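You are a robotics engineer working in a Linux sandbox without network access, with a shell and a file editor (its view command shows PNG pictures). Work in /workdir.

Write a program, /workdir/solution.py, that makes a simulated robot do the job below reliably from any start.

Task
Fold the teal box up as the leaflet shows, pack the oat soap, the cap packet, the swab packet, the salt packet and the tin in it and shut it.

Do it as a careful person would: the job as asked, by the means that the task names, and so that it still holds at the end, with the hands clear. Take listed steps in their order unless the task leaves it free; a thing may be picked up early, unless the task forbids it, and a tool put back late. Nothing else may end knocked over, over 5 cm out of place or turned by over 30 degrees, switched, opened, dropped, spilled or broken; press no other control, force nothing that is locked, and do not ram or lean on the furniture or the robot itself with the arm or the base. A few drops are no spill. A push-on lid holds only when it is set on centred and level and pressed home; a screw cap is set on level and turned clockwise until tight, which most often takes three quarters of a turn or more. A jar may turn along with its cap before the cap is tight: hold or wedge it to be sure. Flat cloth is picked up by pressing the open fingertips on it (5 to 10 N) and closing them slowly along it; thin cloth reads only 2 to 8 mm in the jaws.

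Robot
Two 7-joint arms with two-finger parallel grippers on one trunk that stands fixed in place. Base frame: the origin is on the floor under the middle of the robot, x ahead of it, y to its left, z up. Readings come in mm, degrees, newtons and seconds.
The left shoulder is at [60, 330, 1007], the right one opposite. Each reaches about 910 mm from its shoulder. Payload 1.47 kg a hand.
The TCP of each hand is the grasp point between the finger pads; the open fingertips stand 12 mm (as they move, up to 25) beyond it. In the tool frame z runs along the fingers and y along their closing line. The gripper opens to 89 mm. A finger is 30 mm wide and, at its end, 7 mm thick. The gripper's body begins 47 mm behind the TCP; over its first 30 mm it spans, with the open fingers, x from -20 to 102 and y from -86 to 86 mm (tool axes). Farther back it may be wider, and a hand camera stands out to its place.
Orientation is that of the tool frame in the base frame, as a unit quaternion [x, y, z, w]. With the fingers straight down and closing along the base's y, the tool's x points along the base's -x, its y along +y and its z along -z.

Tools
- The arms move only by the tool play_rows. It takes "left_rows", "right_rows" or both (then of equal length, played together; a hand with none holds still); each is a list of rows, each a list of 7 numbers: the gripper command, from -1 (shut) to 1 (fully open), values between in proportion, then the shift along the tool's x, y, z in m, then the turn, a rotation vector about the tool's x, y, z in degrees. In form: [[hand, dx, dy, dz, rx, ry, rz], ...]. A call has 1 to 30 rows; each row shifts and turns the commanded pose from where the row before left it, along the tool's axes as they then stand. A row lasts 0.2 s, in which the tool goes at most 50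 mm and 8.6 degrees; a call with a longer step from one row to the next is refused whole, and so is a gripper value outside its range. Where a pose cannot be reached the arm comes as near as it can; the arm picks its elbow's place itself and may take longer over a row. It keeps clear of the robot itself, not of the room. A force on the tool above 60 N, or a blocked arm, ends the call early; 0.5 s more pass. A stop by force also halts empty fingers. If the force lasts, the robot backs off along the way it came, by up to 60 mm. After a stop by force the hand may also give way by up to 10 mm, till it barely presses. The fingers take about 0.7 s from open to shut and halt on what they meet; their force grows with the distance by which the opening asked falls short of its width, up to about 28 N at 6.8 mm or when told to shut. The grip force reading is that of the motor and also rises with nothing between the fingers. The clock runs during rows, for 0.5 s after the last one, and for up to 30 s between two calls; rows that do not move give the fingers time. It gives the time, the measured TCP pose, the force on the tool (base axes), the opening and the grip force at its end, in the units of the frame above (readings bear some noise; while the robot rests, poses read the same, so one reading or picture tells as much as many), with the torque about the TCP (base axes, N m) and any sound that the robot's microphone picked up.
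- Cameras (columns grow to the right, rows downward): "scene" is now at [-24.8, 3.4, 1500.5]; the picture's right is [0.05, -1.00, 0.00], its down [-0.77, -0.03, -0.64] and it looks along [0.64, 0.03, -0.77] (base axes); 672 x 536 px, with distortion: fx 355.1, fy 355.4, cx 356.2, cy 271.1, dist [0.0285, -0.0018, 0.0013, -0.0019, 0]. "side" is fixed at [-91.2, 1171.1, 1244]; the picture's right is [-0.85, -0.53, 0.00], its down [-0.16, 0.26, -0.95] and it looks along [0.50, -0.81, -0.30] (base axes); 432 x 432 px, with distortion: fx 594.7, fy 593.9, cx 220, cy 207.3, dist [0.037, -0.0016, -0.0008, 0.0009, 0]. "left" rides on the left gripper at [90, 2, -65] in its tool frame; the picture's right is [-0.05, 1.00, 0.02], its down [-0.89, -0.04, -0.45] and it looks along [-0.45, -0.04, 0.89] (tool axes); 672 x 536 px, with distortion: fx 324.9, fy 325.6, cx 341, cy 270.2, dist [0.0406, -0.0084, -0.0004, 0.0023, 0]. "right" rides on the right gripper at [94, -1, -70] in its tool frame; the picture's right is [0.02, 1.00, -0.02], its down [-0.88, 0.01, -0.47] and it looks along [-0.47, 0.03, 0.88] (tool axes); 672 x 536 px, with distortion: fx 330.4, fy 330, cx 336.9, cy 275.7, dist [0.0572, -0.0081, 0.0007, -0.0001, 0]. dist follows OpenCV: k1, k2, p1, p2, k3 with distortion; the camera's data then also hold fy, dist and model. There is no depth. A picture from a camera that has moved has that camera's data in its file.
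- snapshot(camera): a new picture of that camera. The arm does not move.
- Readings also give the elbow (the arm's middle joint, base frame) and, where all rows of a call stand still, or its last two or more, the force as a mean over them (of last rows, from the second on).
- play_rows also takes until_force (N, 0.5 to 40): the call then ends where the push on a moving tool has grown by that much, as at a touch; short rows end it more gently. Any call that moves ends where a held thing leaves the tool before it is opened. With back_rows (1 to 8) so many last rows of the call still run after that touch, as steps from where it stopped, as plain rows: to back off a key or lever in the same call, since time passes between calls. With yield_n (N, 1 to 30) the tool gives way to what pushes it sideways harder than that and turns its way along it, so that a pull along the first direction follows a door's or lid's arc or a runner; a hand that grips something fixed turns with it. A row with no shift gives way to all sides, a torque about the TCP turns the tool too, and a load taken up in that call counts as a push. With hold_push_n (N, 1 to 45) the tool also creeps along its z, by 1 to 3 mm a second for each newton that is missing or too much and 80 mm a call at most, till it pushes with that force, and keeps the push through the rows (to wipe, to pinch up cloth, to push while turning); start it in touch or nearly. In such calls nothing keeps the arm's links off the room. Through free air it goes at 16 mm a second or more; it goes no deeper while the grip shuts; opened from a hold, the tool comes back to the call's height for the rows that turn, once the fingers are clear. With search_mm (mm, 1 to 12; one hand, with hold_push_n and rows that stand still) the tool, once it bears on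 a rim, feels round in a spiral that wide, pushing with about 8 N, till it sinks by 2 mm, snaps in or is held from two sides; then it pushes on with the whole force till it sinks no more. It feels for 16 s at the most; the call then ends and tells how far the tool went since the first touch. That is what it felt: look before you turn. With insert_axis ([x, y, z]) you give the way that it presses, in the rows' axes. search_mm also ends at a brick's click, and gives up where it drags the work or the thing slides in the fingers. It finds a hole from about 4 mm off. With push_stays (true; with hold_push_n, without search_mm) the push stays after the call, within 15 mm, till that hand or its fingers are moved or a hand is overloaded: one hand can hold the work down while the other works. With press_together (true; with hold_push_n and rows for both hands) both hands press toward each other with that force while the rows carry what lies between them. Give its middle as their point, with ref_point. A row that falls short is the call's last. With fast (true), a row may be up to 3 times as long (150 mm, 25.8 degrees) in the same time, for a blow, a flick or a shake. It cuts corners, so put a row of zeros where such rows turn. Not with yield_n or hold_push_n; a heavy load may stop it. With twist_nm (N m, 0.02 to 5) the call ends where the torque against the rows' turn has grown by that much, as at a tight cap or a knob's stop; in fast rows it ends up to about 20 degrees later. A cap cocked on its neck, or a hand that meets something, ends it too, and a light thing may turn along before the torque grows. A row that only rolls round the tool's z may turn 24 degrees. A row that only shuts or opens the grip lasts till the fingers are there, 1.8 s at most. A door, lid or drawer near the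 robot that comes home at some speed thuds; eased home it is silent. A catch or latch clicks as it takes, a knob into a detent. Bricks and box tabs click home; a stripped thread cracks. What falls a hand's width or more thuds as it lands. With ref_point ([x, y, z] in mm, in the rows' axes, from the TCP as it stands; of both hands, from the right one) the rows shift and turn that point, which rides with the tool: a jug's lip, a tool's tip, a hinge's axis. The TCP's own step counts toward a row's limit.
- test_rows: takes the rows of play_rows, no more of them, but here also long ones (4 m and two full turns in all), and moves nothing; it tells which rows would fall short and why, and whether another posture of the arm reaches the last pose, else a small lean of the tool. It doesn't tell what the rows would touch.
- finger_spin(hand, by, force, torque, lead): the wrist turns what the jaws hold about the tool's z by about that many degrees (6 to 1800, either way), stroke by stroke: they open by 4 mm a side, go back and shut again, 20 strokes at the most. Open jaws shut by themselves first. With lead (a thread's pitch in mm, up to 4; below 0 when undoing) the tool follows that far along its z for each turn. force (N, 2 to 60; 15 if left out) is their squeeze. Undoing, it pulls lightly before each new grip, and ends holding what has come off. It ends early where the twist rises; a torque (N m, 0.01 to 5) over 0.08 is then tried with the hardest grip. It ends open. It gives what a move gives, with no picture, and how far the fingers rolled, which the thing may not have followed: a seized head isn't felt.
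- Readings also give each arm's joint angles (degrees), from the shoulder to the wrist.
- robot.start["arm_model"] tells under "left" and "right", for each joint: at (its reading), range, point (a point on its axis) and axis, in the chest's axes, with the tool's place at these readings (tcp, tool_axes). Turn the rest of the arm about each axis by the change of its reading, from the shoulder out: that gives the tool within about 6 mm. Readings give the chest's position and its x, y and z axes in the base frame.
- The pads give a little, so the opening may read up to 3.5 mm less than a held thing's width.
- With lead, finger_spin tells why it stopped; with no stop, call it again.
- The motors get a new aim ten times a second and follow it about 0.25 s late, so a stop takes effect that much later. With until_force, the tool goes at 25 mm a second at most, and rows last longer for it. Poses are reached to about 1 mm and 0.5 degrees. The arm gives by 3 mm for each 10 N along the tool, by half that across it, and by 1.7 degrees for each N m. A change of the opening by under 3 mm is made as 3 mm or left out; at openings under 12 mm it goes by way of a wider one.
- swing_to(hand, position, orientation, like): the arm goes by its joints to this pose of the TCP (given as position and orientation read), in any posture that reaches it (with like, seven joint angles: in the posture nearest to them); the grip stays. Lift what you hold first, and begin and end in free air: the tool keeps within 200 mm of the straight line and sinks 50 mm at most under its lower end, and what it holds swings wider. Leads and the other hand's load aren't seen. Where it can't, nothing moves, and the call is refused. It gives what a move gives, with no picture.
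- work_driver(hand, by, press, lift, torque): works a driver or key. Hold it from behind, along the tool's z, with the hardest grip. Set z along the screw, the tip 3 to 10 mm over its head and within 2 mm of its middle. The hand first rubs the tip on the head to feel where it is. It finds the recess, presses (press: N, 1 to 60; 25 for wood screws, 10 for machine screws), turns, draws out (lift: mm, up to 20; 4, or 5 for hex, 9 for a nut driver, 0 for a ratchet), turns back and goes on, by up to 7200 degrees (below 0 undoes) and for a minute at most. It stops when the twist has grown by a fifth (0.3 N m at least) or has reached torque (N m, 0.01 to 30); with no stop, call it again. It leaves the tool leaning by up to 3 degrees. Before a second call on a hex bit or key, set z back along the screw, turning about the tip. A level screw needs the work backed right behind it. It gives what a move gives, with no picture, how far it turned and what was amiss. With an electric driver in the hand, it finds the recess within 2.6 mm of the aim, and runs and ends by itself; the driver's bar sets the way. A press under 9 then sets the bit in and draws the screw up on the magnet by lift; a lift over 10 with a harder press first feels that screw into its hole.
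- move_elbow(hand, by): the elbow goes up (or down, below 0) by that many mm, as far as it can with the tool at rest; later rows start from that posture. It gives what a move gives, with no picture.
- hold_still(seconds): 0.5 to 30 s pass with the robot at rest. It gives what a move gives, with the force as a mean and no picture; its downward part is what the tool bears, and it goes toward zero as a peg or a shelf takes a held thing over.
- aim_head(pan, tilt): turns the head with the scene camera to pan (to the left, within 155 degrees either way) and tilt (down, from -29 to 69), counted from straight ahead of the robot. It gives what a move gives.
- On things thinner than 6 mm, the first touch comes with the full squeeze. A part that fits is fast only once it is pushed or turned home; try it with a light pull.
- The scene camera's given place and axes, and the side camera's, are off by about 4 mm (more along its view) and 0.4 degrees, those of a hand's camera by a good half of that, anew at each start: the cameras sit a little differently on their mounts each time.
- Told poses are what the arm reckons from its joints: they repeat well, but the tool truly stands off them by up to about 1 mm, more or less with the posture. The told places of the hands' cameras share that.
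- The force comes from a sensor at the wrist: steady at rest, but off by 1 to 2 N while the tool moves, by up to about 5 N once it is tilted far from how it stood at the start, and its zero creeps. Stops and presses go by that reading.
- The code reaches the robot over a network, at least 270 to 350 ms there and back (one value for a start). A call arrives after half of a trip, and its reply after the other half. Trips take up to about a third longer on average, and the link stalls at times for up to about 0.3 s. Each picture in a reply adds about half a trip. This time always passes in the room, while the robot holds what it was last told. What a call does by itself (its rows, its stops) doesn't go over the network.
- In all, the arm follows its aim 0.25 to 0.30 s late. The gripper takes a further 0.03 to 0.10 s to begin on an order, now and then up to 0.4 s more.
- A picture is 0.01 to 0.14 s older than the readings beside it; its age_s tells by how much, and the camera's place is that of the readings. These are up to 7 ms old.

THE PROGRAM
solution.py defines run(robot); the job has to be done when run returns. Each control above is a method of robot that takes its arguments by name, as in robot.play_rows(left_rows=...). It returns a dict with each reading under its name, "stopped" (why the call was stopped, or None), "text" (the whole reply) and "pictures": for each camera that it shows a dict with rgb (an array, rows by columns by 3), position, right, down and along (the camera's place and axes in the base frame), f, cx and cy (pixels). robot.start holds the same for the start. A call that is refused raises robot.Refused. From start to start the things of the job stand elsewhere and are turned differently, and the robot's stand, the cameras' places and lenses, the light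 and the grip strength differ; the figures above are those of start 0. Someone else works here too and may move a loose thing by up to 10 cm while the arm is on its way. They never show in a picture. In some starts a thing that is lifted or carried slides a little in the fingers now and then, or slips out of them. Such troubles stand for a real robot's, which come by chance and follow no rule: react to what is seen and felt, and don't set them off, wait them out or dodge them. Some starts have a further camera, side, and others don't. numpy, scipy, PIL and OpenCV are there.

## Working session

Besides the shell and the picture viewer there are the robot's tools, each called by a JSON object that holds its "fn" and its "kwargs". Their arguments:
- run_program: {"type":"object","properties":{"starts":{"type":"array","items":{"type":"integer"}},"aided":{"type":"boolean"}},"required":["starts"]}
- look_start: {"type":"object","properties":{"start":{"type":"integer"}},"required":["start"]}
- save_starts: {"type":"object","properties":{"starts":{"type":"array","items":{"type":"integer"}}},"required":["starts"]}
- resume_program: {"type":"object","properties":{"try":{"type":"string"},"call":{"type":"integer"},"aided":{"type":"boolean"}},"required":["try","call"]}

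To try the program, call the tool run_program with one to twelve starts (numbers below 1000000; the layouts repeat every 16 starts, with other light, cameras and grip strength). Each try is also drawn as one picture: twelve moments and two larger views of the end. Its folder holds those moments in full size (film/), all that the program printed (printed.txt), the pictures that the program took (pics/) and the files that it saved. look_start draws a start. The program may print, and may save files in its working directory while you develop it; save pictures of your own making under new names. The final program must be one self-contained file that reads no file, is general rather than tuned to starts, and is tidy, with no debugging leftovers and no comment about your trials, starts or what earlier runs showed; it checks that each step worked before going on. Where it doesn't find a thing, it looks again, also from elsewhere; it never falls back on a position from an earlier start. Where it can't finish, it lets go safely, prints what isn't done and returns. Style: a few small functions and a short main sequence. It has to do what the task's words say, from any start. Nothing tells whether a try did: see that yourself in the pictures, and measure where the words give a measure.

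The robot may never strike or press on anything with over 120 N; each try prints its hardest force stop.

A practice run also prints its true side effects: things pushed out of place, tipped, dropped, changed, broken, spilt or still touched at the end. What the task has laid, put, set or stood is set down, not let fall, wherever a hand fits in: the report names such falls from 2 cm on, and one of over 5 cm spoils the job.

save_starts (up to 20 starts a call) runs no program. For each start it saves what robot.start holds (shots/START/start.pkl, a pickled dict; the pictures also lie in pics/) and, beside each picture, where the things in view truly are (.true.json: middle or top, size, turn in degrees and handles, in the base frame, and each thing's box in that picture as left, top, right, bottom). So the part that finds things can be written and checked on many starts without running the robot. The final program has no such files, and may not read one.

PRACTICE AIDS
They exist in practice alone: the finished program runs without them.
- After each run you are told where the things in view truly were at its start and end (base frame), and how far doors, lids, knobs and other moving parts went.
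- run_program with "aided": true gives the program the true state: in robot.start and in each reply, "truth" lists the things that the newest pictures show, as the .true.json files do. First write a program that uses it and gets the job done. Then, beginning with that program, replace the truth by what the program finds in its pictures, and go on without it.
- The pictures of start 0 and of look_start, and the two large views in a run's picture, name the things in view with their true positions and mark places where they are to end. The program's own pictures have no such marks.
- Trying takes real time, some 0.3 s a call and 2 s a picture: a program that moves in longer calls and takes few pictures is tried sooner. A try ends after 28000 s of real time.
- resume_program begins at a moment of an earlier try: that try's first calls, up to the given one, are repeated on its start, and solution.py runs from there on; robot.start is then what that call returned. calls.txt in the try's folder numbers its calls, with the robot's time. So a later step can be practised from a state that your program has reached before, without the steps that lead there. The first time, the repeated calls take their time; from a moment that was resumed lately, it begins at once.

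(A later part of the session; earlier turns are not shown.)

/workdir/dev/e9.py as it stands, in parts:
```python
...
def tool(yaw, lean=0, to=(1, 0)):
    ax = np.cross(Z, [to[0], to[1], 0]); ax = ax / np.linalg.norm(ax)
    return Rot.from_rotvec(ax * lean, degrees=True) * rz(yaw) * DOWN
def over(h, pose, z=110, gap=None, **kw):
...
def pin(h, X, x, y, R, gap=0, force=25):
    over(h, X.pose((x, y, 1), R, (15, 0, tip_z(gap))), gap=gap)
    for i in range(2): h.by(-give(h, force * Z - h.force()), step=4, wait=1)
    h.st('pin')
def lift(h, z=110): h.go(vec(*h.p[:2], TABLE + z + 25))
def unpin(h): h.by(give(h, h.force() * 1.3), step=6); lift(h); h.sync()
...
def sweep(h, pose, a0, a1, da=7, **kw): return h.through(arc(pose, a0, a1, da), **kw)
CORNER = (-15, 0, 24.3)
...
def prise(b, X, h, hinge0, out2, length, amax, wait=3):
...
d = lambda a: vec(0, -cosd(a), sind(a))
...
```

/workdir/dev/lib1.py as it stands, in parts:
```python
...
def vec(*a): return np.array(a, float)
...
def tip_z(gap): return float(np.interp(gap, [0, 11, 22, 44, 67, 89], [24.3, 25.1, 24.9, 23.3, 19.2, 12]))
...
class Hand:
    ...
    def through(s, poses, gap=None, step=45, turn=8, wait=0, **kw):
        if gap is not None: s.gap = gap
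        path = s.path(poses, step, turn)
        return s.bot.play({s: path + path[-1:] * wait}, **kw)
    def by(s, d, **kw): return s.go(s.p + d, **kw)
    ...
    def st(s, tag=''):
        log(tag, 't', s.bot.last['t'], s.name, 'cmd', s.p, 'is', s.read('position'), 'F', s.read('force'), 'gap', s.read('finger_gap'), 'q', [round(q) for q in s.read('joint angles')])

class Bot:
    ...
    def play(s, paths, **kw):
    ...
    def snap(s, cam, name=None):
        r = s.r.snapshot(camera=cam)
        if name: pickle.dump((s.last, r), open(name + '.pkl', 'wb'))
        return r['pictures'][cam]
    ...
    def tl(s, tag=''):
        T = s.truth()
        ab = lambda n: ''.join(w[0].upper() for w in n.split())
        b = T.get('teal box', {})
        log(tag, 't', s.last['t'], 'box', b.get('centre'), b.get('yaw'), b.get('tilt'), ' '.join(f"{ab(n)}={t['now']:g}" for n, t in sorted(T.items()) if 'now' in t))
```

```bash
cd /workdir && cat dev/e9.py && echo ------- && cat dev/x2.py && echo ------ && cat dev/roll_iwfirst.py && cat dev/last.sh && cat dev/mont.py && cat dev/vis.py
```

```text
Z = vec(0, 0, 1)
class Box:
    def __init__(s, b): s.b = b; s.update()
    def update(s):
        T = s.b.truth(); t = T['inside']
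        piv = {'back wall': (0, 86), 'front wall': (0, -88.3), 'left side': (-83.4, -1), 'right side': (83.4, -1)}
        yaw = t['yaw']
        s.c = vec(*t['top']); s.c[2] = TABLE + .8; s.yaw = yaw; s.B = rz(yaw)
    def P(s, *p): return s.c + s.B.apply(np.ravel(p))
    def pose(s, p, R, at=(0, 0, 24.3)):
        return s.P(p) - (s.B * R).apply(at), s.B * R
def tool(yaw, lean=0, to=(1, 0)):
    ax = np.cross(Z, [to[0], to[1], 0]); ax = ax / np.linalg.norm(ax)
    return Rot.from_rotvec(ax * lean, degrees=True) * rz(yaw) * DOWN
def over(h, pose, z=110, gap=None, **kw):
    p, R = pose; top = TABLE + z + 25
    way = [(vec(*h.p[:2], top), h.R)] if h.p[2] < top - 1 else []
    if gap is not None: h.gap = gap
    if (h.R.inv() * R).magnitude() > 1.75:
        aside = vec((h.p[0] + p[0]) / 2, (h.p[1] + p[1]) / 2 + (130 if h.name == 'left' else -130), top)
        way += [(aside, h.R), (aside, R)]
    mid = vec(*p[:2], max(TABLE + 95, p[2]))
    n = int(np.ceil((mid[2] - p[2]) / 12))
    return h.through(way + [(vec(*p[:2], max(top, p[2])), R), (mid, R)] + [(mid + (p - mid) * i / n, R) for i in range(1, n + 1)], **kw)
def give(h, F):
    u = h.p - [60, 330 if h.name == 'left' else -330, 0]; u[2] = 0; R = np.linalg.norm(u); u /= R
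    A = np.array([u, np.cross(Z, u), Z])
    return A.T @ np.array([[.55, 0, .00048 * R], [0, .00165 * R, 0], [.00048 * R, 0, .00113 * R]]) @ A @ F
def pin(h, X, x, y, R, gap=0, force=25):
    over(h, X.pose((x, y, 1), R, (15, 0, tip_z(gap))), gap=gap)
    for i in range(2): h.by(-give(h, force * Z - h.force()), step=4, wait=1)
    h.st('pin')
def lift(h, z=110): h.go(vec(*h.p[:2], TABLE + z + 25))
def unpin(h): h.by(give(h, h.force() * 1.3), step=6); lift(h); h.sync()
def arc(pose, a0, a1, da=7): return [pose(a) for a in np.linspace(a0, a1, 2 + int(abs(a1 - a0) / da))]
def sweep(h, pose, a0, a1, da=7, **kw): return h.through(arc(pose, a0, a1, da), **kw)
CORNER = (-15, 0, 24.3)
def where(h, X, at=CORNER):
    p, R = h.measured(); return X.B.inv().apply(p + R.apply(at) - X.c)
def engage(h, X, edge, out, push=11):
    out = vec(*out, 0); edge = vec(*edge, 0)
    Rt = tool(180 + np.degrees(np.arctan2(out[1], out[0])), 3, -out[:2])
    p, Rr = X.pose(edge + 6 * out - 2 * Z, Rt, CORNER)
    over(h, (p, Rr), gap=0)
    want = X.B.apply(push * out + 4 * Z)
    for i in range(7):
        h.by(-give(h, want - h.force()), step=3)
        k = where(h, X); F = X.B.inv().apply(h.force()); log('  engage', k - edge, F)
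        if F @ out - max(F[2], 0) > push - 6.5: break
    return Rt, k
def prise(b, X, h, hinge0, out2, length, amax, wait=3):
    out = vec(*out2, 0); d = lambda a: out * cosd(a) + Z * sind(a)
    Rt, k = engage(h, X, vec(*hinge0) + length * vec(*out2), out2)
    p0 = h.p + give(h, h.force())
    def rub(a): return p0 + X.B.apply(length * (d(a) - out)) - give(h, X.B.apply(np.interp(a, [20, 70], [12, 7]) * d(a) - d(a + 90))), h.R
    h.through([rub(0), rub(3)] + arc(rub, 7, amax, 7), wait=wait); h.st('70'); b.tl()
    hinge = vec(*hinge0, 0)
    h.through([X.pose(hinge + (length + 12) * d(a), Rt, CORNER) for a in np.linspace(amax, 6, 4)], step=12); b.tl('let go')
    return Rt
def flap(b, X, h, hinge0, hinge1, out2, length, amax):
    out = vec(*out2, 0); d = lambda a: out * cosd(a) + Z * sind(a)
    Rt = prise(b, X, h, hinge0, out2, length, 70)
    hinge = vec(*hinge1, 0)
    def pose(a):
        if a <= 90: return X.pose(hinge + length * d(a) - 14 * Z, Rt, CORNER)
        return X.pose(hinge + (length - 14) * d(a) + 1.5 * Z, Rt, CORNER)
    h.through([X.pose(hinge + (length + 12) * d(8), Rt, CORNER)])
    sweep(h, pose, 22, amax, 8, wait=22, step=12); h.st('max'); b.tl()
    sweep(h, pose, amax, 68, 12); lift(h); b.tl('rest'); X.update()
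def drag(b, X, c, yaw, yl=200, yr=-40):
    L, R = b.L, b.R
    over(L, X.pose((0, yl, 10), tool(270)), gap=0); over(R, X.pose((0, yr, 10), tool(90)), gap=0)
    poses = lambda z: {L: X.pose((0, yl, z), tool(270)), R: X.pose((0, yr, z), tool(90))}
    b.play({h: h.path([q], 3) for h, q in poses(-3).items()}); L.st(); R.st()
    c0, y0 = X.c.copy(), X.yaw; c1 = vec(*c, X.c[2]); n = int(max(np.linalg.norm(c1 - c0) / 10, abs(yaw - y0) / 3)) + 1
    way = {L: [], R: []}
    for f in np.arange(1, n + 1) / n:
        X.c = c0 + (c1 - c0) * f; X.B = rz(y0 + (yaw - y0) * f)
        for h, q in poses(-3).items(): way[h].append(q)
    b.play(way); L.st(); R.st(); b.tl('dragged')
    b.play({h: h.path([q], 30) for h, q in poses(110).items()}); X.update(); b.tl()
def start(b, X):
    b.L.home([450, 250, 980], 270); b.R.home([400, -250, 980], 90)
    drag(b, X, (485, -10), 0)
def sides(b, X):
    L, R = b.L, b.R
    over(R, X.pose((150, -60, 110), tool(180)))
    pin(L, X, 0, 45, tool(270, 25, (0, 1))); b.tl(); X.update()
    for s in (1, -1): flap(b, X, R, (83.4 * s, 35), (83.4 * s, -10), (s, 0), 53.1, 158)
def ear(b, X, h, sx, sy, amax=158):
    hinge = vec(sx * 84, -85.8 if sy < 0 else 83.6, 9)
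    Rt = tool(90 if sy < 0 else 270)
    def pose(a):
        d = vec(-sx * sind(a), sy * cosd(a), 0); n = vec(sx * cosd(a), sy * sind(a), 0)
        corner = vec(8 * np.clip(n[0] * 4, -1, 1), 15 * sy, 0)
        return X.pose(hinge + 43 * d + corner, Rt)
    p, Rr = pose(0); over(h, (p + X.B.apply([sx * 35, 0, 0]), Rr), gap=0)
    sweep(h, pose, 0, amax, 12, step=12, wait=12); b.tl()
    sweep(h, pose, amax, 55, 15); lift(h); b.tl('ear')
def ears(b, X):
    L, R = b.L, b.R
    for sx in (-1, 1): ear(b, X, R, sx, -1)
    unpin(L); over(L, X.pose((0, 150, 110), tool(270)))
    pin(R, X, 0, -45, tool(90, 20, (0, -1)))
    for sx in (-1, 1): ear(b, X, L, sx, 1)
    for sx in (1, -1):
        over(L, X.pose((sx * 130, 40, 30), tool(270, 15, (0, 1))))
        L.through([X.pose((sx * 92, 40, 30), tool(270, 15, (0, 1)))], step=10); b.tl(); L.st()
        L.through([X.pose((sx * 120, 40, 30), tool(270, 15, (0, 1)))], step=10); lift(L); b.tl('raised')
    unpin(R); X.update()
d = lambda a: vec(0, -cosd(a), sind(a))
def ftop(fw, fold): return vec(0, -88.3, 0) + 54 * d(fw) + 5 * d(fw + min(90, fold * .6))
def front0(b, X):
    L, R = b.L, b.R
    over(R, X.pose((0, -220, 110), tool(90)))
    pin(L, X, 0, 55, tool(270, 25, (0, 1))); X.update()
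def front1(b, X):
    L, R = b.L, b.R
    prise(b, X, R, (0, -146), (0, -1), 51.5, 42, 10)
    def pose(a, r, lean=0, dz=0): return X.pose(vec(0, -88.3, dz) + r * d(a), tool(90, lean, (0, -1)), CORNER)
    way = [(7, 112, 0, -10), (7, 104, 0, -10), (25, 102, 0, -10), (45, 104, 0, -10), (70, 106, 0, -10), (96, 107, 25, -10)]
    for a, c in zip(way, way[1:]):
        R.through([pose(*f) for f in np.linspace(a, c, 6)[1:]]); R.st(str(c)); b.tl()
    b.snap('right')
    R.through([pose(96, 115, 25)], step=6); b.tl('caught'); R.st()
def front2(b, X):
    L, R = b.L, b.R
    def pose(fw, fold, lean):
        Rl = tool(90, lean, (0, -1)); a = fw + fold
        if a <= 180: return X.pose(ftop(fw, fold) + 50 * d(a), Rl, (0, 0, 24.3))
        return X.pose(ftop(fw, fold) + np.interp(a, [180, 270], [35, 44]) * d(a) + d(a - 90), Rl, (15, 0, 24.3))
    way = [(84, 10, 25), (84, 30, 10), (86, 50, 0), (87, 70, 0), (88, 92, 0), (89, 120, 0), (90, 150, 0), (90, 175, 0)]
    for a, c in zip(way, way[1:]):
        R.through([pose(*f) for f in np.linspace(a, c, 6)[1:]]); R.st(str(c)); b.tl()
    b.snap('right')
TABLE = 746.2
def run(robot):
    b = Bot(robot); X = Box(b)
    for f in STAGES:
        f(b, X); log('=== done', f.__name__, b.last['t'])
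-------
def front3(b, X):
    L, R = b.L, b.R
    def pose(fw, lean, r, F):
        p, Rr = X.pose(vec(0, -88.3, 0) + r * d(fw), tool(90, lean, (0, -1)), (2, 0, 24.3))
        return p - give(R, X.B.apply(F * d(fw))), Rr
    way = [(51, 39, 68, 0), (51, 39, 58, 6), (70, 20, 58, 8), (88, 2, 57, 12), (88, 2, 56, 20), (89, 0, 55, 28), (89, -8, 55, 28), (89, -16, 55, 28), (89, -24, 55, 28), (89, -10, 58, 5), (89, -10, 70, 0)]
    over(R, pose(*way[0]))
    for a, c in zip(way, way[1:]):
        R.through([pose(*f) for f in np.linspace(a, c, 6)[1:]]); R.st(str(c)); b.tl()
    lift(R); b.tl(); b.snap('right')
STAGES = (front3,)
------
def front1(b, X):
    L, R = b.L, b.R
    prise(b, X, R, (0, -146), (0, -1), 51.5, 44, 10)
    def pose(fw, fold, lean, s):
        Rl = tool(90, lean, (0, -1)); a = fw + fold
        top = vec(0, -88.3, 0) + 54 * d(fw) + 5 * d(fw + min(90, max(fold / 3, fold - 25)))
        if a <= 180: return X.pose(top + 49.5 * d(a), Rl, (-15 + max(s, 0), 0, 24.3 + min(s, 0)))
        return X.pose(top + np.interp(a, [180, 270], [20 + s, 46]) * d(a) + d(a - 90), Rl, (15, 0, 24.3))
    way = [(0, 10, 0, -8), (5, 27, 0, -8), (13, 40, 0, -8), (25, 60, 0, -8), (45, 58, 5, -10), (62, 52, 32, -10), (66, 35, 32, 2), (58, 38, 32, 14), (73, 65, 15, 14), (88, 90, 0, 14), (89, 120, 0, 14), (90, 150, 0, 14), (90, 175, 0, 14), (90, 186, 0, 14)]
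    R.through([pose(*way[0])], step=5)
    for a, c in zip(way, way[1:]):
        R.through([pose(*f) for f in np.linspace(a, c, 6)[1:]]); R.st(str(c)); b.tl()
    b.snap('right')
    R.by(X.B.apply([0, 20, 10]), step=4); b.tl(); R.st()
    R.by(X.B.apply([0, 25, 15]), step=4); b.tl(); R.st()
    lift(R); b.tl(); b.snap('right')
STAGES = (front1,)
#!/bin/bash
cd /workdir/runs; for d in $(ls -d * | sort -n | tail -${1:-1}); do echo "== $d"; grep -v "changed by as much" $d/log.txt | cut -c1-330; done; date
import sys, glob, os, cv2, numpy as np
# mont.py [run|-] cols scale  names...
runs = sorted(glob.glob('/workdir/runs/*'))
d = runs[-1] if sys.argv[1] == '-' else [r for r in runs if os.path.basename(r).startswith(sys.argv[1])][0]
cols, sc = int(sys.argv[2]), float(sys.argv[3])
fs = [f for f in sorted(glob.glob(d + '/pics/*.png')) if not os.path.basename(f).startswith('000')]
if len(sys.argv) > 4: fs = eval('[fs[i] for i in np.r_[%s]]' % sys.argv[4])
ims = []
for f in fs:
    im = cv2.imread(f)
    if 'scene' in f: im = im[130:450, 140:540]
    if 'side' in f: im = im[90:330, 110:410]
    im = cv2.resize(im, (int(672 * sc), int(536 * sc)), interpolation=cv2.INTER_CUBIC)
    cv2.putText(im, os.path.basename(f)[:-4], (5, 15), 0, .5, (0, 0, 255), 1); ims.append(im)
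ims += [ims[0] * 0] * (-len(ims) % cols)
cv2.imwrite('/workdir/tmp/a.png', np.vstack([np.hstack(ims[i:i + cols]) for i in range(0, len(ims), cols)]))
print(len(fs))
import cv2, numpy as np, pickle, json
from scipy.spatial.transform import Rotation as Rot
def project(p, P):
    P = np.asarray(P, float); d = P - np.array(p['position'])
    z = d @ np.array(p['along']); x = d @ np.array(p['right']) / z; y = d @ np.array(p['down']) / z
    k1, k2, p1, p2, k3 = p['dist']; r2 = np.minimum(x * x + y * y, 3)
    k = 1 + k1 * r2 + k2 * r2 ** 2
    u = x * k + 2 * p1 * x * y + p2 * (r2 + 2 * x * x); v = y * k + p1 * (r2 + 2 * y * y) + 2 * p2 * x * y
    out = np.stack([u * p['f'] + p['cx'], v * p['fy'] + p['cy']], -1)
    out[z <= 0] = -1000
    return out
def rect(p, o, ex, ey, xr, yr, s):
    X, Y = np.meshgrid(np.arange(xr[0], xr[1], 1 / s), np.arange(yr[0], yr[1], 1 / s))
    uv = project(p, np.array(o) + X[..., None] * np.array(ex) + Y[..., None] * np.array(ey)).astype(np.float32)
    return cv2.remap(np.ascontiguousarray(p['rgb'][:, :, ::-1]), uv[..., 0], uv[..., 1], cv2.INTER_CUBIC)
def grid(im, xr, yr, s, d=10, lab=20):
    ov = im.copy()
    for x in range(int(np.ceil(xr[0] / d)) * d, xr[1], d):
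        cv2.line(ov, (int((x - xr[0]) * s), 0), (int((x - xr[0]) * s), im.shape[0]), (0, 0, 255) if x % 50 == 0 else (255, 255, 0), 1)
    for y in range(int(np.ceil(yr[0] / d)) * d, yr[1], d):
        cv2.line(ov, (0, int((y - yr[0]) * s)), (im.shape[1], int((y - yr[0]) * s)), (0, 0, 255) if y % 50 == 0 else (255, 255, 0), 1)
    im = cv2.addWeighted(im, .78, ov, .22, 0)
    for x in range(int(np.ceil(xr[0] / lab)) * lab, xr[1], lab): cv2.putText(im, str(x), (int((x - xr[0]) * s), 10), 0, .35, (0, 0, 255))
    for y in range(int(np.ceil(yr[0] / lab)) * lab, yr[1], lab): cv2.putText(im, str(y), (0, int((y - yr[0]) * s)), 0, .35, (0, 0, 255))
    return im
```

```bash
cd /workdir && ls runs | tail -12 && ls runs/034* runs/034*/pics runs/034*/film && dev/last.sh 2 | sed 's/ gap .*//' && cat runs/034*/printed.txt | head -60
```

```text
023_start12
024_start12
025_start12
026_start12
027_start12
028_start12
029_start12
030_start12
031_start12
032_start12
033_start12
034_start12
runs/034_start12:
calls.txt
film
film.png
log.txt
pics
printed.txt
solution.py

runs/034_start12/film:
00_199s.png
01_211s.png
02_211s.png
03_222s.png
04_222s.png
05_235s.png
06_235s.png
07_248s.png
08_248s.png
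09_261s.png
10_261s.png
11_269s.png

runs/034_start12/pics:
142_right.json
142_right.png
== 033_start12
  engage [-1.5 -2.5 -1.5] [-0.4 -5.8  2.8]
  engage [-1.4 -2.3 -1.5] [ -1.5 -11.6   6.5]
70 t 210.7 right cmd [ 476.2 -201.2  804.1] is [476.8, -206.9, 806.3] F [-1.4, -8.8, 5.5]
 t 210.7 box [482.0, -8.0, 747.0] -1.0 0 BW=0 FW=-0 IW=27.4 LBE=88.8 LFE=88.1 LS=90.1 RBE=89.6 RS=88.4 WT=13.6
let go t 213.2 box [482.0, -8.0, 747.0] -1.0 0 BW=0 FW=0.1 IW=10 LBE=88.8 LFE=88.1 LS=90.1 RBE=89.6 RS=88.4 WT=-0.2
(5, 27, 0, -8) t 216.5 right cmd [ 478.4 -210.9  795.4] is [478.1, -213.1, 795.4] F [-0.9, -3.3, 0.9]
 t 216.5 box [482.0, -8.0, 747.0] -1.0 0 BW=0 FW=2.8 IW=21.5 LBE=88.8 LFE=88.1 LS=90.1 RBE=89.6 RS=88.4 WT=8
(13, 40, 0, -8) t 218.4 right cmd [ 478.7 -197.1  817.3] is [478.0, -198.3, 817.7] F [-1.3, -2.6, 0.7]
 t 218.4 box [482.0, -8.0, 747.0] -1.0 0 BW=0 FW=9.5 IW=30.6 LBE=88.8 LFE=88.1 LS=90.1 RBE=89.6 RS=88.4 WT=14.3
(25, 60, 0, -8) t 220.3 right cmd [ 479.2 -166.   839.8] is [478.6, -166.0, 840.8] F [0.6, -1.4, 0.6]
 t 220.3 box [482.0, -8.0, 747.0] -1.0 0 BW=0 FW=22.7 IW=50.4 LBE=88.8 LFE=88.1 LS=90.1 RBE=89.6 RS=88.4 WT=14.9
(45, 58, 5, -10) t 222.2 right cmd [ 479.7 -139.6  851.2] is [478.7, -139.6, 852.2] F [0.8, -1.5, 0.7]
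 t 222.2 box [482.0, -8.0, 747.0] -1.0 0 BW=0 FW=41 IW=55.2 LBE=88.8 LFE=88.1 LS=90.1 RBE=89.6 RS=88.4 WT=14.6
(62, 52, 32, -10) t 224.1 right cmd [ 480.  -120.9  849.1] is [479.1, -121.5, 850.1] F [0.7, -0.7, 0.7]
 t 224.1 box [482.0, -8.0, 747.0] -1.0 0 BW=0 FW=61.3 IW=51 LBE=88.8 LFE=88.3 LS=89.8 RBE=89.5 RFE=88.6 WT=12.5
(66, 35, 32, 2) t 226.0 right cmd [ 479.8 -132.8  863.5] is [479.0, -132.7, 864.6] F [0.4, -0.6, 0.4]
 t 226.0 box [482.0, -8.0, 747.0] -1.0 0 BW=0 FW=55.3 IW=40.4 LBE=88.8 LFE=88.1 LS=89.8 RBE=89.5 RS=88.4 WT=8.2
(58, 38, 32, 14) t 227.8 right cmd [ 479.8 -134.1  866.8] is [479.3, -134.4, 867.6] F [0.4, -0.5, 0.2]
 t 227.8 box [482.0, -8.0, 747.0] -1.0 0 BW=0 FW=49.7 IW=39.6 LBE=88.8 LFE=88.1 LS=89.8 RBE=89.5 RS=88.4 WT=7.6
(73, 65, 15, 14) t 229.7 right cmd [480.7 -79.6 859.6] is [479.5, -79.9, 860.6] F [0.0, -0.5, 1.2]
 t 229.7 box [482.0, -8.0, 747.0] -1.0 0 BW=0 FW=62.3 IW=61.3 LBE=88.8 LFE=88.3 LS=89.7 RBE=89.5 RS=88.4 WT=14.2
(88, 90, 0, 14) t 231.6 right cmd [481.3 -44.3 829.3] is [480.1, -44.5, 830.2] F [-0.6, -0.1, 1.0]
 t 231.6 box [482.0, -8.0, 747.0] -1.0 0 BW=0 FW=74.9 IW=89.5 LBE=88.8 LFE=88.9 LS=89.7 RBE=89.5 RFE=88.6 WT=13.8
(89, 120, 0, 14) t 233.5 right cmd [481.4 -42.6 807.9] is [480.4, -41.2, 811.9] F [-1.4, 1.7, 7.3]
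 t 233.5 box [482.0, -8.0, 747.0] -1.0 0 BW=0 FW=80.4 IW=109 LBE=88.8 LFE=89.2 LS=89.7 RBE=89.5 RFE=89.2 WT=11
(90, 150, 0, 14) t 235.4 right cmd [481.2 -53.4 789.4] is [479.8, -54.0, 789.4] F [0.1, 1.3, 0.8]
 t 235.4 box [482.0, -8.0, 747.0] -1.0 0 BW=0 FW=89.8 IW=137.6 LBE=88.8 LFE=89.6 LS=91 RBE=89.5 RFE=89.6 WT=11.5
(90, 175, 0, 14) t 237.2 right cmd [480.9 -70.3 780.2] is [479.7, -68.2, 782.3] F [0.2, 3.1, 1.9]
 t 237.2 box [482.0, -8.0, 747.0] -1.0 0 BW=0 FW=90.6 IW=134.1 LBE=88.8 LFE=90.2 LS=91 RBE=89.5 RFE=90.2 WT=36
(90, 186, 0, 14) t 239.1 right cmd [480.7 -79.1 779.4] is [479.6, -74.7, 780.7] F [0.9, 7.8, -0.1]
 t 239.1 box [482.0, -8.0, 747.0] -1.0 0 BW=0 FW=90.6 IW=128.3 LBE=88.8 LFE=90 LS=91.2 RBE=89.5 RFE=90 WT=50.9
 t 241.7 box [482.0, -8.0, 747.0] -1.0 0 BW=0 FW=89 IW=117.8 LBE=88.8 LFE=89.6 LS=91.1 RBE=89.5 RFE=89.6 WT=37.7
 t 241.7 right cmd [481.1 -59.1 789.4] is [480.5, -59.2, 790.6] F [-0.3, 0.7, 0.7]
 t 244.3 box [482.0, -8.0, 747.0] -1.0 0 BW=0 FW=50.6 IW=75.6 LBE=88.8 LFE=88.2 LS=90.1 RBE=89.5 RFE=88.7 RS=88.4
 t 244.3 right cmd [481.5 -34.1 804.4] is [480.4, -35.3, 805.4] F [0.2, 0.1, 0.1]
 t 245.7 box [482.0, -8.0, 747.0] -1.0 0 BW=0 IW=75.5 LBE=88.8 LFE=88.1 LS=90.1 RBE=89.5 RFE=88.7 RS=88.4 WT=24.6
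=== done front1 245.7
== 034_start12
(51, 39, 58, 6) t 250.1 right cmd [ 478.4 -143.2  810.2] is [478.8, -145.7, 812.0] F [-2.8, -4.8, 6.4]
 t 250.1 box [482.0, -8.0, 747.0] -1.0 0 BW=0 FW=49.7 IW=75.6 LBE=88.8 LFE=88.1 LS=90.1 RBE=89.5 RFE=88.7 WT=32
(70, 20, 58, 8) t 251.9 right cmd [ 478.3 -120.3  821.4] is [479.2, -121.0, 825.3] F [-3.2, -3.2, 9.5]
 t 251.9 box [482.0, -8.0, 747.0] -1.0 0 BW=0 FW=69.1 IW=75.8 LBE=88.8 LFE=88.7 LS=89.8 RBE=89.5 RFE=88.7 WT=35
(88, 2, 57, 12) t 253.8 right cmd [478. -97. 822.] is [479.5, -95.6, 829.0] F [-2.9, -0.5, 12.6]
 t 253.8 box [482.0, -8.0, 747.0] -1.0 0 BW=0 FW=86.5 IW=75.7 LBE=88.8 LFE=89.5 LS=89.8 RBE=89.5 RFE=89.4 WT=40.6
(88, 2, 56, 20) t 255.8 right cmd [476.4 -97.8 816.6] is [479.5, -94.9, 827.6] F [-3.4, 0.7, 21.3]
 t 255.8 box [482.0, -8.0, 747.0] -1.0 0 BW=0 FW=85.8 IW=67.4 LBE=88.8 LFE=89.4 LS=89.8 RBE=89.5 RFE=89.3 WT=61
(89, 0, 55, 28) t 257.7 right cmd [474.8 -97.  811.3] is [479.5, -94.4, 826.0] F [-4.7, 0.0, 29.5]
 t 257.7 box [482.0, -8.0, 747.0] -1.0 0 BW=0 FW=84.9 IW=35.2 LBE=88.8 LFE=89.4 LS=89.8 RBE=89.5 RFE=89.4 WT=81.3
(89, -8, 55, 28) t 259.6 right cmd [474.9 -93.7 810.8] is [479.6, -90.9, 825.5] F [-4.7, -0.8, 29.7]
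 t 259.6 box [482.0, -8.0, 747.0] -1.0 0 BW=0 FW=84.8 IW=28.4 LBE=88.8 LFE=89.4 LS=89.8 RBE=89.5 RFE=89.4 WT=84.7
(89, -16, 55, 28) t 261.4 right cmd [475.  -90.4 809.8] is [479.7, -87.3, 824.6] F [-4.0, 0.2, 29.2]
 t 261.4 box [482.0, -8.0, 747.0] -1.0 0 BW=0 FW=84.9 IW=26.9 LBE=88.8 LFE=89.4 LS=89.8 RBE=89.5 RFE=89.4 WT=85.7
(89, -24, 55, 28) t 263.3 right cmd [475.  -87.4 808.3] is [479.7, -83.6, 823.3] F [-3.6, 0.5, 31.1]
 t 263.3 box [482.0, -8.0, 747.0] -1.0 0 BW=0 FW=85.6 IW=39.1 LBE=88.8 LFE=89.4 LS=89.8 RBE=89.5 RFE=89.4 WT=81.3
(89, -10, 58, 5) t 265.2 right cmd [479.5 -90.6 825.9] is [479.9, -90.3, 826.8] F [-0.5, -0.4, 3.7]
 t 265.2 box [482.0, -8.0, 747.0] -1.0 0 BW=0 FW=84.6 IW=56 LBE=88.8 LFE=89.4 LS=89.8 RBE=89.5 RFE=89.4 WT=65.4
(89, -10, 70, 0) t 267.1 right cmd [480.5 -90.3 840.6] is [480.6, -90.5, 839.9] F [0.2, 0.1, 0.0]
 t 267.1 box [482.0, -8.0, 747.0] -1.0 0 BW=0 FW=50.7 IW=60.7 LBE=88.8 LFE=88.1 LS=89.8 RBE=89.5 RFE=87.9 WT=48
 t 268.1 box [482.0, -8.0, 747.0] -1.0 0 BW=0 FW=50.7 IW=60.7 LBE=88.8 LS=89.8 RBE=89.5 RFE=87.9 RS=88.4 WT=48
=== done front3 268.1
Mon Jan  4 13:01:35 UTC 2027
```

View /workdir/start0/pics/000_scene.png

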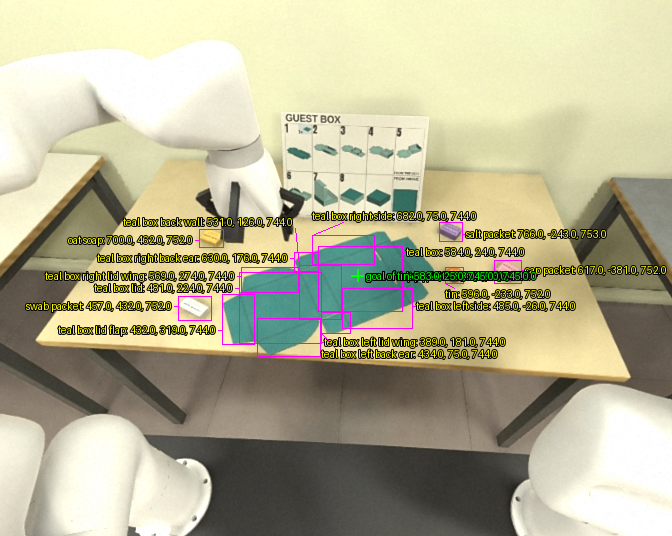

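```bash
cd /workdir && tail -3 runs/034*/calls.txt && cat > dev/x2.py <<'EOF'
def roll2(b, X):
    L, R = b.L, b.R
    def pose(fw, fold, r, dz=0):
        a = fw + fold
        top = vec(0, -88.3, dz) + 54 * d(fw) + 5 * d(fw + fold * .45)
        return X.pose(top + r * d(a) + d(a - 90), tool(90), (15, 0, 24.3))
    way = [(40, 109, 34, 12), (72, 109, 34, 0), (86, 109, 36, 0), (89, 125, 38, 0), (90, 150, 42, 0), (90, 170, 44, 0), (90, 180, 46, 0), (90, 186, 47, 0), (90, 190, 50, 0)]
    over(R, pose(*way[0]))
    for a, c in zip(way, way[1:]):
        R.through([pose(*f) for f in np.linspace(a, c, 6)[1:]]); R.st(str(c)); b.tl()
    b.snap('right')
    R.by(X.B.apply([0, 20, 10]), step=4); b.tl(); R.st()
    R.by(X.B.apply([0, 25, 15]), step=4); b.tl(); R.st()
    lift(R); b.tl(); b.snap('right')
STAGES = (roll2,)
EOF
cat dev/lib1.py dev/e9.py dev/x2.py > solution.py
```

```text
105 267.1 s play_rows
106 268.1 s play_rows
107 268.5 s snapshot
```

{"fn": "resume_program", "kwargs": {"try": "034_start12", "call": 106, "aided": true}}

```text
start 12: the program ran to its end; ended at 292 s after 14 calls; force stops 0; side effects: guest box is still touched; picture: runs/035_start12/film.png
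truly, at the start (base frame, mm): teal box middle [436.0, -2.0, 747.0], turned 2.0 degrees; oat soap middle [665.0, -271.0, 756.0], turned 60.0 degrees; teal box inside top [436.0, -1.0, 748.0], turned 2.0 degrees; cap packet middle [547.0, 392.0, 755.0], turned 48.0 degrees; swab packet middle [532.0, -316.0, 755.0], turned 29.0 degrees; salt packet middle [751.0, -38.0, 755.0], turned 144.0 degrees; tin middle [474.0, 375.0, 755.0], turned 161.0 degrees; teal box inner wall middle [440.0, -175.0, 747.0], turned to -0.0 degrees (shut 90.0, open 0.0); teal box right front ear middle [549.0, -113.0, 747.0], turned to -0.0 degrees (shut 90.0, open 0.0); teal box wall top middle [440.0, -146.0, 747.0], turned to -0.0 degrees (shut 90.0, open 0.0); teal box front wall middle [439.0, -116.0, 747.0], turned to -0.0 degrees (shut 90.0, open 0.0); teal box lid middle [430.0, 222.0, 747.0], turned to 0.0 degrees (shut 90.0, open 0.0); teal box back wall middle [433.0, 112.0, 747.0], turned to -0.0 degrees (shut 90.0, open 0.0); teal box left lid wing middle [328.0, 224.0, 747.0], turned to 0.0 degrees (shut 90.0, open 0.0); teal box right lid wing middle [531.0, 229.0, 747.0], turned to 0.0 degrees (shut 90.0, open 0.0); teal box right side middle [546.0, 1.0, 747.0], turned to -0.0 degrees (shut 90.0, open 0.0)
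truly, at the end (base frame, mm): teal box middle [482.0, -8.0, 747.0], turned -1.0 degrees; oat soap middle [665.0, -271.0, 756.0], turned 60.0 degrees; teal box inside top [482.0, -7.0, 748.0], turned -1.0 degrees; cap packet middle [547.0, 392.0, 755.0], turned 48.0 degrees; swab packet middle [532.0, -316.0, 755.0], turned 29.0 degrees; salt packet middle [751.0, -38.0, 755.0], turned 144.0 degrees; tin middle [474.0, 375.0, 755.0], turned 161.0 degrees; teal box left back ear middle [428.0, 78.0, 773.0], turned to 88.8 degrees (shut 90.0, open 0.0); teal box right back ear middle [538.0, 76.0, 774.0], turned to 89.5 degrees (shut 90.0, open 0.0); teal box back wall middle [483.0, 106.0, 747.0], turned to 0.0 degrees (shut 90.0, open 0.0); teal box left side middle [398.0, -7.0, 774.0], turned to 90.0 degrees (shut 90.0, open 0.0); teal box right side middle [566.0, -9.0, 774.0], turned to 88.4 degrees (shut 90.0, open 0.0); teal box inner wall middle [481.0, -115.0, 800.0], turned to 65.9 degrees (shut 90.0, open 0.0); teal box right front ear middle [536.0, -94.0, 774.0], turned to 88.7 degrees (shut 90.0, open 0.0); teal box left front ear middle [427.0, -93.0, 773.0], turned to 88.1 degrees (shut 90.0, open 0.0); teal box wall top middle [480.0, -137.0, 784.0], turned to 43.6 degrees (shut 90.0, open 0.0)
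truly, parts that move: teal box inner wall turns from 90 (shut) to 0 (open) degrees: -0 at the start, -0 to 75.8 on the way, 65.9 at the end; teal box right front ear turns from 90 (shut) to 0 (open) degrees: -0 at the start, -0 to 95.7 on the way, 88.7 at the end; teal box wall top turns from 90 (shut) to 0 (open) degrees: -0 at the start, -0 to 85.7 on the way, 43.6 at the end; teal box front wall turns from 90 (shut) to 0 (open) degrees: -0 at the start, -0 to 86.5 on the way, 39.5 at the end; teal box lid turns from 90 (shut) to 0 (open) degrees: 0 at the start, 0 to 0 on the way, 0 at the end; teal box back wall turns from 90 (shut) to 0 (open) degrees: -0 at the start, -0 to -0 on the way, 0 at the end; teal box left lid wing turns from 90 (shut) to 0 (open) degrees: 0 at the start, 0 to 0 on the way, 0 at the end; teal box right lid wing turns from 90 (shut) to 0 (open) degrees: 0 at the start, 0 to 0 on the way, 0 at the end
```

```bash
cd /workdir && dev/last.sh | sed 's/ gap .*//' ; python3 dev/mont.py - 2 1
```

```text
== 035_start12
(72, 109, 34, 0) t 271.5 right cmd [481.1 -60.4 827.3] is [480.6, -59.9, 827.8] F [-0.5, -0.5, 2.9]
 t 271.5 box [482.0, -8.0, 747.0] -1.0 0 BW=0 FW=56 IW=69.6 LBE=88.8 LFE=91.3 LS=90 RBE=89.5 RFE=95.7 WT=46.9
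(86, 109, 36, 0) t 273.4 right cmd [481.3 -45.5 820.3] is [481.0, -45.2, 820.1] F [0.3, -0.3, 0.3]
 t 273.4 box [482.0, -8.0, 747.0] -1.0 0 BW=0 FW=50.7 IW=68.7 LBE=88.8 LFE=88.2 LS=90 RBE=89.5 RFE=88.7 WT=43.6
(89, 125, 38, 0) t 275.2 right cmd [481.3 -45.1 807.7] is [481.1, -44.7, 807.1] F [0.2, 0.1, 0.2]
 t 275.2 box [482.0, -8.0, 747.0] -1.0 0 BW=0 FW=50.7 IW=68.7 LBE=88.8 LFE=88.1 LS=90 RBE=89.5 RFE=88.7 WT=43.6
(90, 150, 42, 0) t 277.1 right cmd [481.2 -53.8 791.3] is [480.3, -53.8, 790.1] F [0.3, -0.1, 0.0]
 t 277.1 box [482.0, -8.0, 747.0] -1.0 0 BW=0 FW=50.7 IW=68.7 LBE=88.8 LFE=88.1 LS=90 RBE=89.5 RFE=88.7 WT=43.6
(90, 170, 44, 0) t 279.0 right cmd [481.  -66.8 783.3] is [480.2, -67.1, 782.7] F [0.3, 0.0, 0.0]
 t 279.0 box [482.0, -8.0, 747.0] -1.0 0 BW=0 FW=48.7 IW=68.6 LBE=88.8 LFE=88.1 LS=90 RBE=89.5 RFE=88.7 WT=43.6
(90, 180, 46, 0) t 280.9 right cmd [480.8 -74.4 780.1] is [480.1, -74.6, 780.0] F [0.1, 0.2, 0.0]
 t 280.9 box [482.0, -8.0, 747.0] -1.0 0 BW=0 FW=41.9 IW=68.2 LBE=88.8 LFE=88.1 LS=90 RBE=89.5 RFE=88.7 WT=43.6
(90, 186, 47, 0) t 282.8 right cmd [480.7 -79.2 779. ] is [479.7, -79.0, 779.6] F [0.0, 0.1, 0.3]
 t 282.8 box [482.0, -8.0, 747.0] -1.0 0 BW=0 FW=38.5 IW=67.2 LBE=88.8 LFE=88.1 LS=90 RBE=89.5 RFE=88.7 WT=43.6
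(90, 190, 50, 0) t 284.6 right cmd [480.7 -83.  776.3] is [479.7, -83.2, 775.9] F [0.4, 0.2, 0.3]
 t 284.6 box [482.0, -8.0, 747.0] -1.0 0 BW=0 FW=34.7 IW=66.8 LBE=88.8 LFE=88.1 LS=90 RBE=89.5 RFE=88.7 WT=43.6
 t 287.2 box [482.0, -8.0, 747.0] -1.0 0 BW=0 FW=39.5 IW=65.9 LBE=88.8 LFE=88.1 LS=90 RBE=89.5 RFE=88.7 WT=43.6
 t 287.2 right cmd [481.  -63.  786.3] is [480.0, -63.7, 786.5] F [0.1, -0.4, -0.3]
 t 289.7 box [482.0, -8.0, 747.0] -1.0 0 BW=0 FW=39.5 IW=65.9 LBE=88.8 LFE=88.1 LS=90 RBE=89.5 RFE=88.7 RS=88.4
 t 289.7 right cmd [481.5 -38.  801.3] is [480.6, -38.5, 801.5] F [0.2, 0.0, 0.2]
 t 290.9 box [482.0, -8.0, 747.0] -1.0 0 BW=0 IW=65.9 LBE=88.8 LFE=88.1 LS=90 RBE=89.5 RFE=88.7 RS=88.4 WT=43.6
=== done roll2 290.9
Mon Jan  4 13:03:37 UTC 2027
2
```

View /workdir/tmp/a.png

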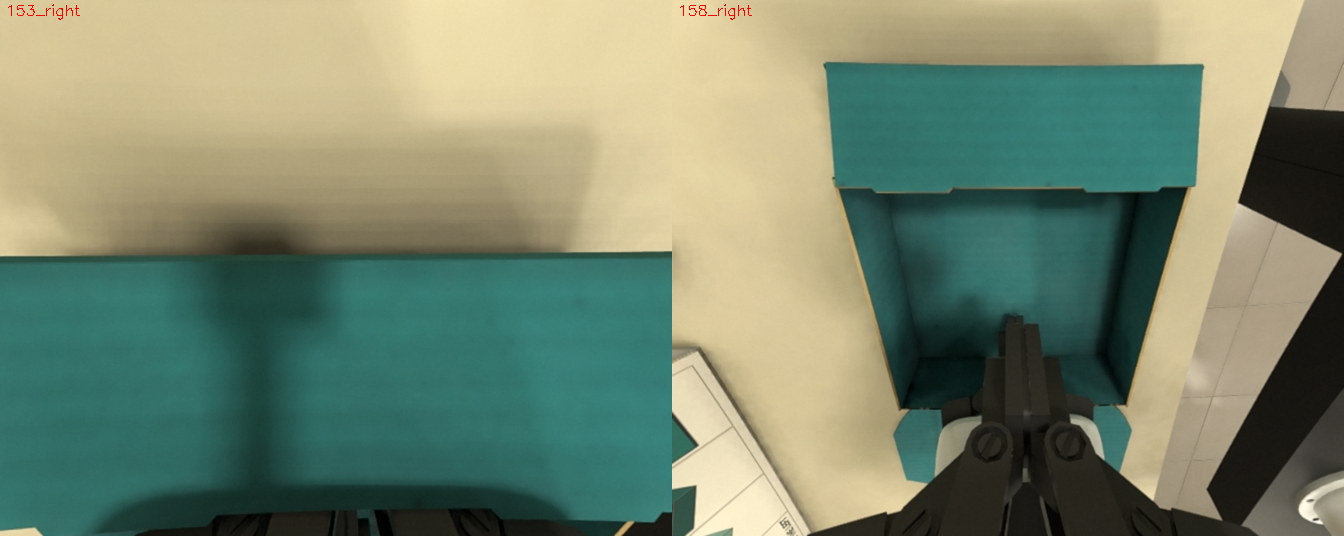

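```bash
cd /workdir && cat > dev/x2.py <<'EOF'
def fork(b, X):
    L, R = b.L, b.R
    def pose(fw, r, lean, g):
        return (*X.pose(vec(0, -88.3, 0) + (54 - r) * d(fw) + 1 * d(fw - 90), tool(180, lean, (0, -1)), (0, max(g, 6) / 2, tip_z(g))), g)
    way = [(35, 15, 35, 80), (60, 20, 35, 75), (88, 25, 35, 70), (89, 35, 35, 45), (90, 38, 17, 28), (90, 42, 6, 16), (90, 44, 0, 8), (90, 44, 0, 0), (90, 48, 0, 0)]
    over(R, pose(*way[0])[:2], gap=80)
    for a, c in zip(way, way[1:]):
        b.play({R: [pose(*f) for f in np.linspace(a, c, 6)[1:]]}); R.st(str(c)); b.tl()
    b.snap('right')
    b.play({R: [pose(*f) for f in np.linspace(way[-1], (90, 42, 0, 30), 6)[1:]]}); R.st(); b.tl()
    lift(R); b.tl(); b.snap('right')
STAGES = (fork,)
EOF
cat dev/lib1.py dev/e9.py dev/x2.py > solution.py
```

```text
(no output)
```

{"fn": "resume_program", "kwargs": {"try": "034_start12", "call": 106, "aided": true}}

```text
start 12: the program ran to its end; ended at 293 s after 13 calls; force stops 0; side effects: guest box is still touched; picture: runs/036_start12/film.png
truly, at the start (base frame, mm): teal box middle [436.0, -2.0, 747.0], turned 2.0 degrees; oat soap middle [665.0, -271.0, 756.0], turned 60.0 degrees; teal box inside top [436.0, -1.0, 748.0], turned 2.0 degrees; cap packet middle [547.0, 392.0, 755.0], turned 48.0 degrees; swab packet middle [532.0, -316.0, 755.0], turned 29.0 degrees; salt packet middle [751.0, -38.0, 755.0], turned 144.0 degrees; tin middle [474.0, 375.0, 755.0], turned 161.0 degrees; teal box inner wall middle [440.0, -175.0, 747.0], turned to -0.0 degrees (shut 90.0, open 0.0); teal box right front ear middle [549.0, -113.0, 747.0], turned to -0.0 degrees (shut 90.0, open 0.0); teal box wall top middle [440.0, -146.0, 747.0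], turned to -0.0 degrees (shut 90.0, open 0.0); teal box front wall middle [439.0, -116.0, 747.0], turned to -0.0 degrees (shut 90.0, open 0.0); teal box lid middle [430.0, 222.0, 747.0], turned to 0.0 degrees (shut 90.0, open 0.0); teal box back wall middle [433.0, 112.0, 747.0], turned to -0.0 degrees (shut 90.0, open 0.0); teal box left lid wing middle [328.0, 224.0, 747.0], turned to 0.0 degrees (shut 90.0, open 0.0); teal box right lid wing middle [531.0, 229.0, 747.0], turned to 0.0 degrees (shut 90.0, open 0.0); teal box right side middle [546.0, 1.0, 747.0], turned to -0.0 degrees (shut 90.0, open 0.0)
truly, at the end (base frame, mm): teal box middle [482.0, -8.0, 747.0], turned -1.0 degrees; oat soap middle [665.0, -271.0, 756.0], turned 60.0 degrees; teal box inside top [482.0, -7.0, 748.0], turned -1.0 degrees; cap packet middle [547.0, 392.0, 755.0], turned 48.0 degrees; swab packet middle [532.0, -316.0, 755.0], turned 29.0 degrees; salt packet middle [751.0, -38.0, 755.0], turned 144.0 degrees; tin middle [474.0, 375.0, 755.0], turned 161.0 degrees; teal box left back ear middle [428.0, 78.0, 774.0], turned to 88.8 degrees (shut 90.0, open 0.0); teal box right back ear middle [538.0, 76.0, 774.0], turned to 89.5 degrees (shut 90.0, open 0.0); teal box back wall middle [483.0, 106.0, 747.0], turned to 0.0 degrees (shut 90.0, open 0.0); teal box inner wall middle [481.0, -102.0, 801.0], turned to 67.7 degrees (shut 90.0, open 0.0); teal box left side middle [398.0, -7.0, 774.0], turned to 89.7 degrees (shut 90.0, open 0.0); teal box right side middle [566.0, -9.0, 774.0], turned to 88.4 degrees (shut 90.0, open 0.0); teal box wall top middle [480.0, -128.0, 791.0], turned to 45.8 degrees (shut 90.0, open 0.0); teal box front wall middle [481.0, -112.0, 768.0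], turned to 51.5 degrees (shut 90.0, open 0.0); teal box left front ear middle [426.0, -93.0, 774.0], turned to 88.1 degrees (shut 90.0, open 0.0)
truly, parts that move: teal box inner wall turns from 90 (shut) to 0 (open) degrees: -0 at the start, -0 to 111.8 on the way, 67.7 at the end; teal box right front ear turns from 90 (shut) to 0 (open) degrees: -0 at the start, -0 to 89.9 on the way, 89.6 at the end; teal box wall top turns from 90 (shut) to 0 (open) degrees: -0 at the start, -0 to 69 on the way, 45.8 at the end; teal box front wall turns from 90 (shut) to 0 (open) degrees: -0 at the start, -0 to 90 on the way, 51.5 at the end; teal box lid turns from 90 (shut) to 0 (open) degrees: 0 at the start, 0 to 0 on the way, 0 at the end; teal box back wall turns from 90 (shut) to 0 (open) degrees: -0 at the start, -0 to -0 on the way, 0 at the end; teal box left lid wing turns from 90 (shut) to 0 (open) degrees: 0 at the start, 0 to 0 on the way, 0 at the end; teal box right lid wing turns from 90 (shut) to 0 (open) degrees: 0 at the start, 0 to 0 on the way, 0 at the end
```

```bash
cd /workdir && dev/last.sh | sed 's/ q .*//' ; python3 dev/mont.py - 2 1
```

```text
== 036_start12
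(60, 20, 35, 75) t 275.0 right cmd [480.5 -91.9 811. ] is [479.8, -91.4, 810.6] F [0.5, -0.1, -0.2] gap 74.0
 t 275.0 box [482.0, -8.0, 747.0] -1.0 0 BW=0 FW=61.1 IW=60.4 LBE=88.8 LFE=88.3 LS=89.8 RBE=89.5 RFE=88.3 WT=47.9
(88, 25, 35, 70) t 276.9 right cmd [480.7 -79.1 810.9] is [480.2, -79.5, 810.7] F [0.4, -1.5, 0.9] gap 71.6
 t 276.9 box [482.0, -8.0, 747.0] -1.0 0 BW=0 FW=83.8 IW=60.4 LBE=88.8 LFE=89.3 LS=89.7 RBE=89.5 RFE=89.2 WT=47.9
(89, 35, 35, 45) t 278.8 right cmd [480.5 -91.4 797.8] is [479.7, -91.6, 797.8] F [0.7, -1.1, 1.2] gap 45.2
 t 278.8 box [482.0, -8.0, 747.0] -1.0 0 BW=0 FW=85.7 IW=65.4 LBE=88.8 LFE=89.4 LS=89.7 RBE=89.5 RFE=89.3 WT=48.1
(90, 38, 17, 28) t 280.7 right cmd [480.6 -90.1 790.5] is [479.7, -90.0, 790.1] F [-0.9, -1.8, 2.0] gap 27.6
 t 280.7 box [482.0, -8.0, 747.0] -1.0 0 BW=0 FW=89.3 IW=88 LBE=88.8 LFE=89.6 LS=89.7 RBE=89.5 RFE=89.6 WT=59.4
(90, 42, 6, 16) t 282.5 right cmd [480.5 -90.9 784.7] is [479.8, -91.4, 785.3] F [0.0, -1.4, 2.5] gap 15.2
 t 282.5 box [482.0, -8.0, 747.0] -1.0 0 BW=0 FW=89.2 IW=101.9 LBE=88.8 LFE=89.6 LS=89.7 RBE=89.5 RFE=89.6 WT=66
(90, 44, 0, 8) t 284.4 right cmd [480.5 -92.3 781.9] is [479.9, -93.0, 782.9] F [-0.5, -2.9, 4.6] gap 6.4
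 t 284.4 box [482.0, -8.0, 747.0] -1.0 0 BW=0 FW=89.9 IW=111.1 LBE=88.8 LFE=89.6 LS=89.7 RBE=89.5 RFE=89.9 WT=69
(90, 44, 0, 0) t 286.6 right cmd [480.5 -93.3 781.3] is [479.0, -93.0, 781.0] F [-2.2, -0.4, 0.0] gap 6.4
 t 286.6 box [482.0, -8.0, 747.0] -1.0 0 BW=0 FW=90 IW=111.8 LBE=88.8 LFE=89.6 LS=89.7 RBE=89.5 RFE=89.6 WT=68.3
(90, 48, 0, 0) t 288.5 right cmd [480.5 -93.3 777.3] is [479.1, -93.0, 781.0] F [-6.8, -2.0, 9.4] gap 6.4
 t 288.5 box [482.0, -8.0, 747.0] -1.0 0 BW=0 FW=90 IW=111.8 LBE=88.8 LFE=89.6 LS=89.7 RBE=89.5 RFE=89.6 WT=68.3
 t 290.9 right cmd [480.7 -81.3 783.3] is [480.3, -81.5, 782.9] F [-0.7, -0.5, 0.5] gap 30.0
 t 290.9 box [482.0, -8.0, 747.0] -1.0 0 BW=0 FW=89.3 IW=90.7 LBE=88.8 LFE=89.6 LS=89.7 RBE=89.5 RFE=89.6 WT=60.9
 t 292.4 box [482.0, -8.0, 747.0] -1.0 0 BW=0 FW=51.5 IW=67.7 LBE=88.8 LFE=88.1 LS=89.7 RBE=89.5 RS=88.4 WT=45.8
=== done fork 292.4
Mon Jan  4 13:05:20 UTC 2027
2
```

```bash
cd /workdir
cat > dev/x2.py <<'EOF'
def crease(b, X):
    L, R = b.L, b.R
    unpin(L); pin(L, X, 0, -100, tool(270, 22, (0, 1))); b.tl()
    prise(b, X, R, (0, -146), (0, -1), 51.5, 62, 3)
    def pose(y, z, lean): return X.pose((0, y, z), tool(90, lean, (0, -1)), CORNER)
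    way = [(-210, 8, 12), (-190, 8, 12), (-170, 11, 20), (-152, 12, 22), (-146, 20, 28), (-139, 32, 35), (-128, 44, 35), (-128, 44, 35), (-190, 50, 20)]
    R.through([pose(*way[0])], step=6)
    for a, c in zip(way, way[1:]):
        R.through([pose(*f) for f in np.linspace(a, c, 5)[1:]]); R.st(str(c)); b.tl()
    unpin(L); pin(L, X, 0, 55, tool(270, 25, (0, 1))); b.tl()
    R.through([pose(-190, 14, 22), pose(-146, 14, 22)], step=8); R.st(); b.tl()
    def up(a): return X.pose(vec(0, -88.3, 0) + 59.4 * d(a + 13.6), tool(90, 22, (0, -1)), CORNER)
    for a in (0, 22, 44): sweep(R, up, a, a + 22, 5); R.st(); b.tl()
    R.through([pose(-170, 70, 22)], step=12); b.tl(); lift(R, 130)
def fork(b, X):
    L, R = b.L, b.R
    def pose(fw, r, lean, g):
        return (*X.pose(vec(0, -88.3, 0) + (54 - r) * d(fw) + 1 * d(fw - 90), tool(180, lean, (0, -1)), (0, max(g, 6) / 2, tip_z(g))), g)
    way = [(9, -45, 40, 80), (20, 10, 40, 80), (55, 12, 50, 80), (88, 10, 55, 80), (89, 10, 55, 55), (90, 36, 52, 55), (90, 38, 35, 40), (90, 38, 17, 28), (90, 42, 6, 16), (90, 44, 0, 8), (90, 44, 0, 0), (90, 48, 0, 0)]
    over(R, pose(*way[0])[:2], z=130, gap=80)
    for a, c in zip(way, way[1:]):
        b.play({R: [pose(*f) for f in np.linspace(a, c, 6)[1:]]}); R.st(str(c)); b.tl()
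    b.snap('right')
    b.play({R: [pose(*f) for f in np.linspace(way[-1], (90, 42, 0, 30), 6)[1:]]}); R.st(); b.tl()
    lift(R); b.tl(); b.snap('right')
STAGES = (crease, fork,)
EOF
cat dev/lib1.py dev/e9.py dev/x2.py > solution.py
```

```text
(no output)
```

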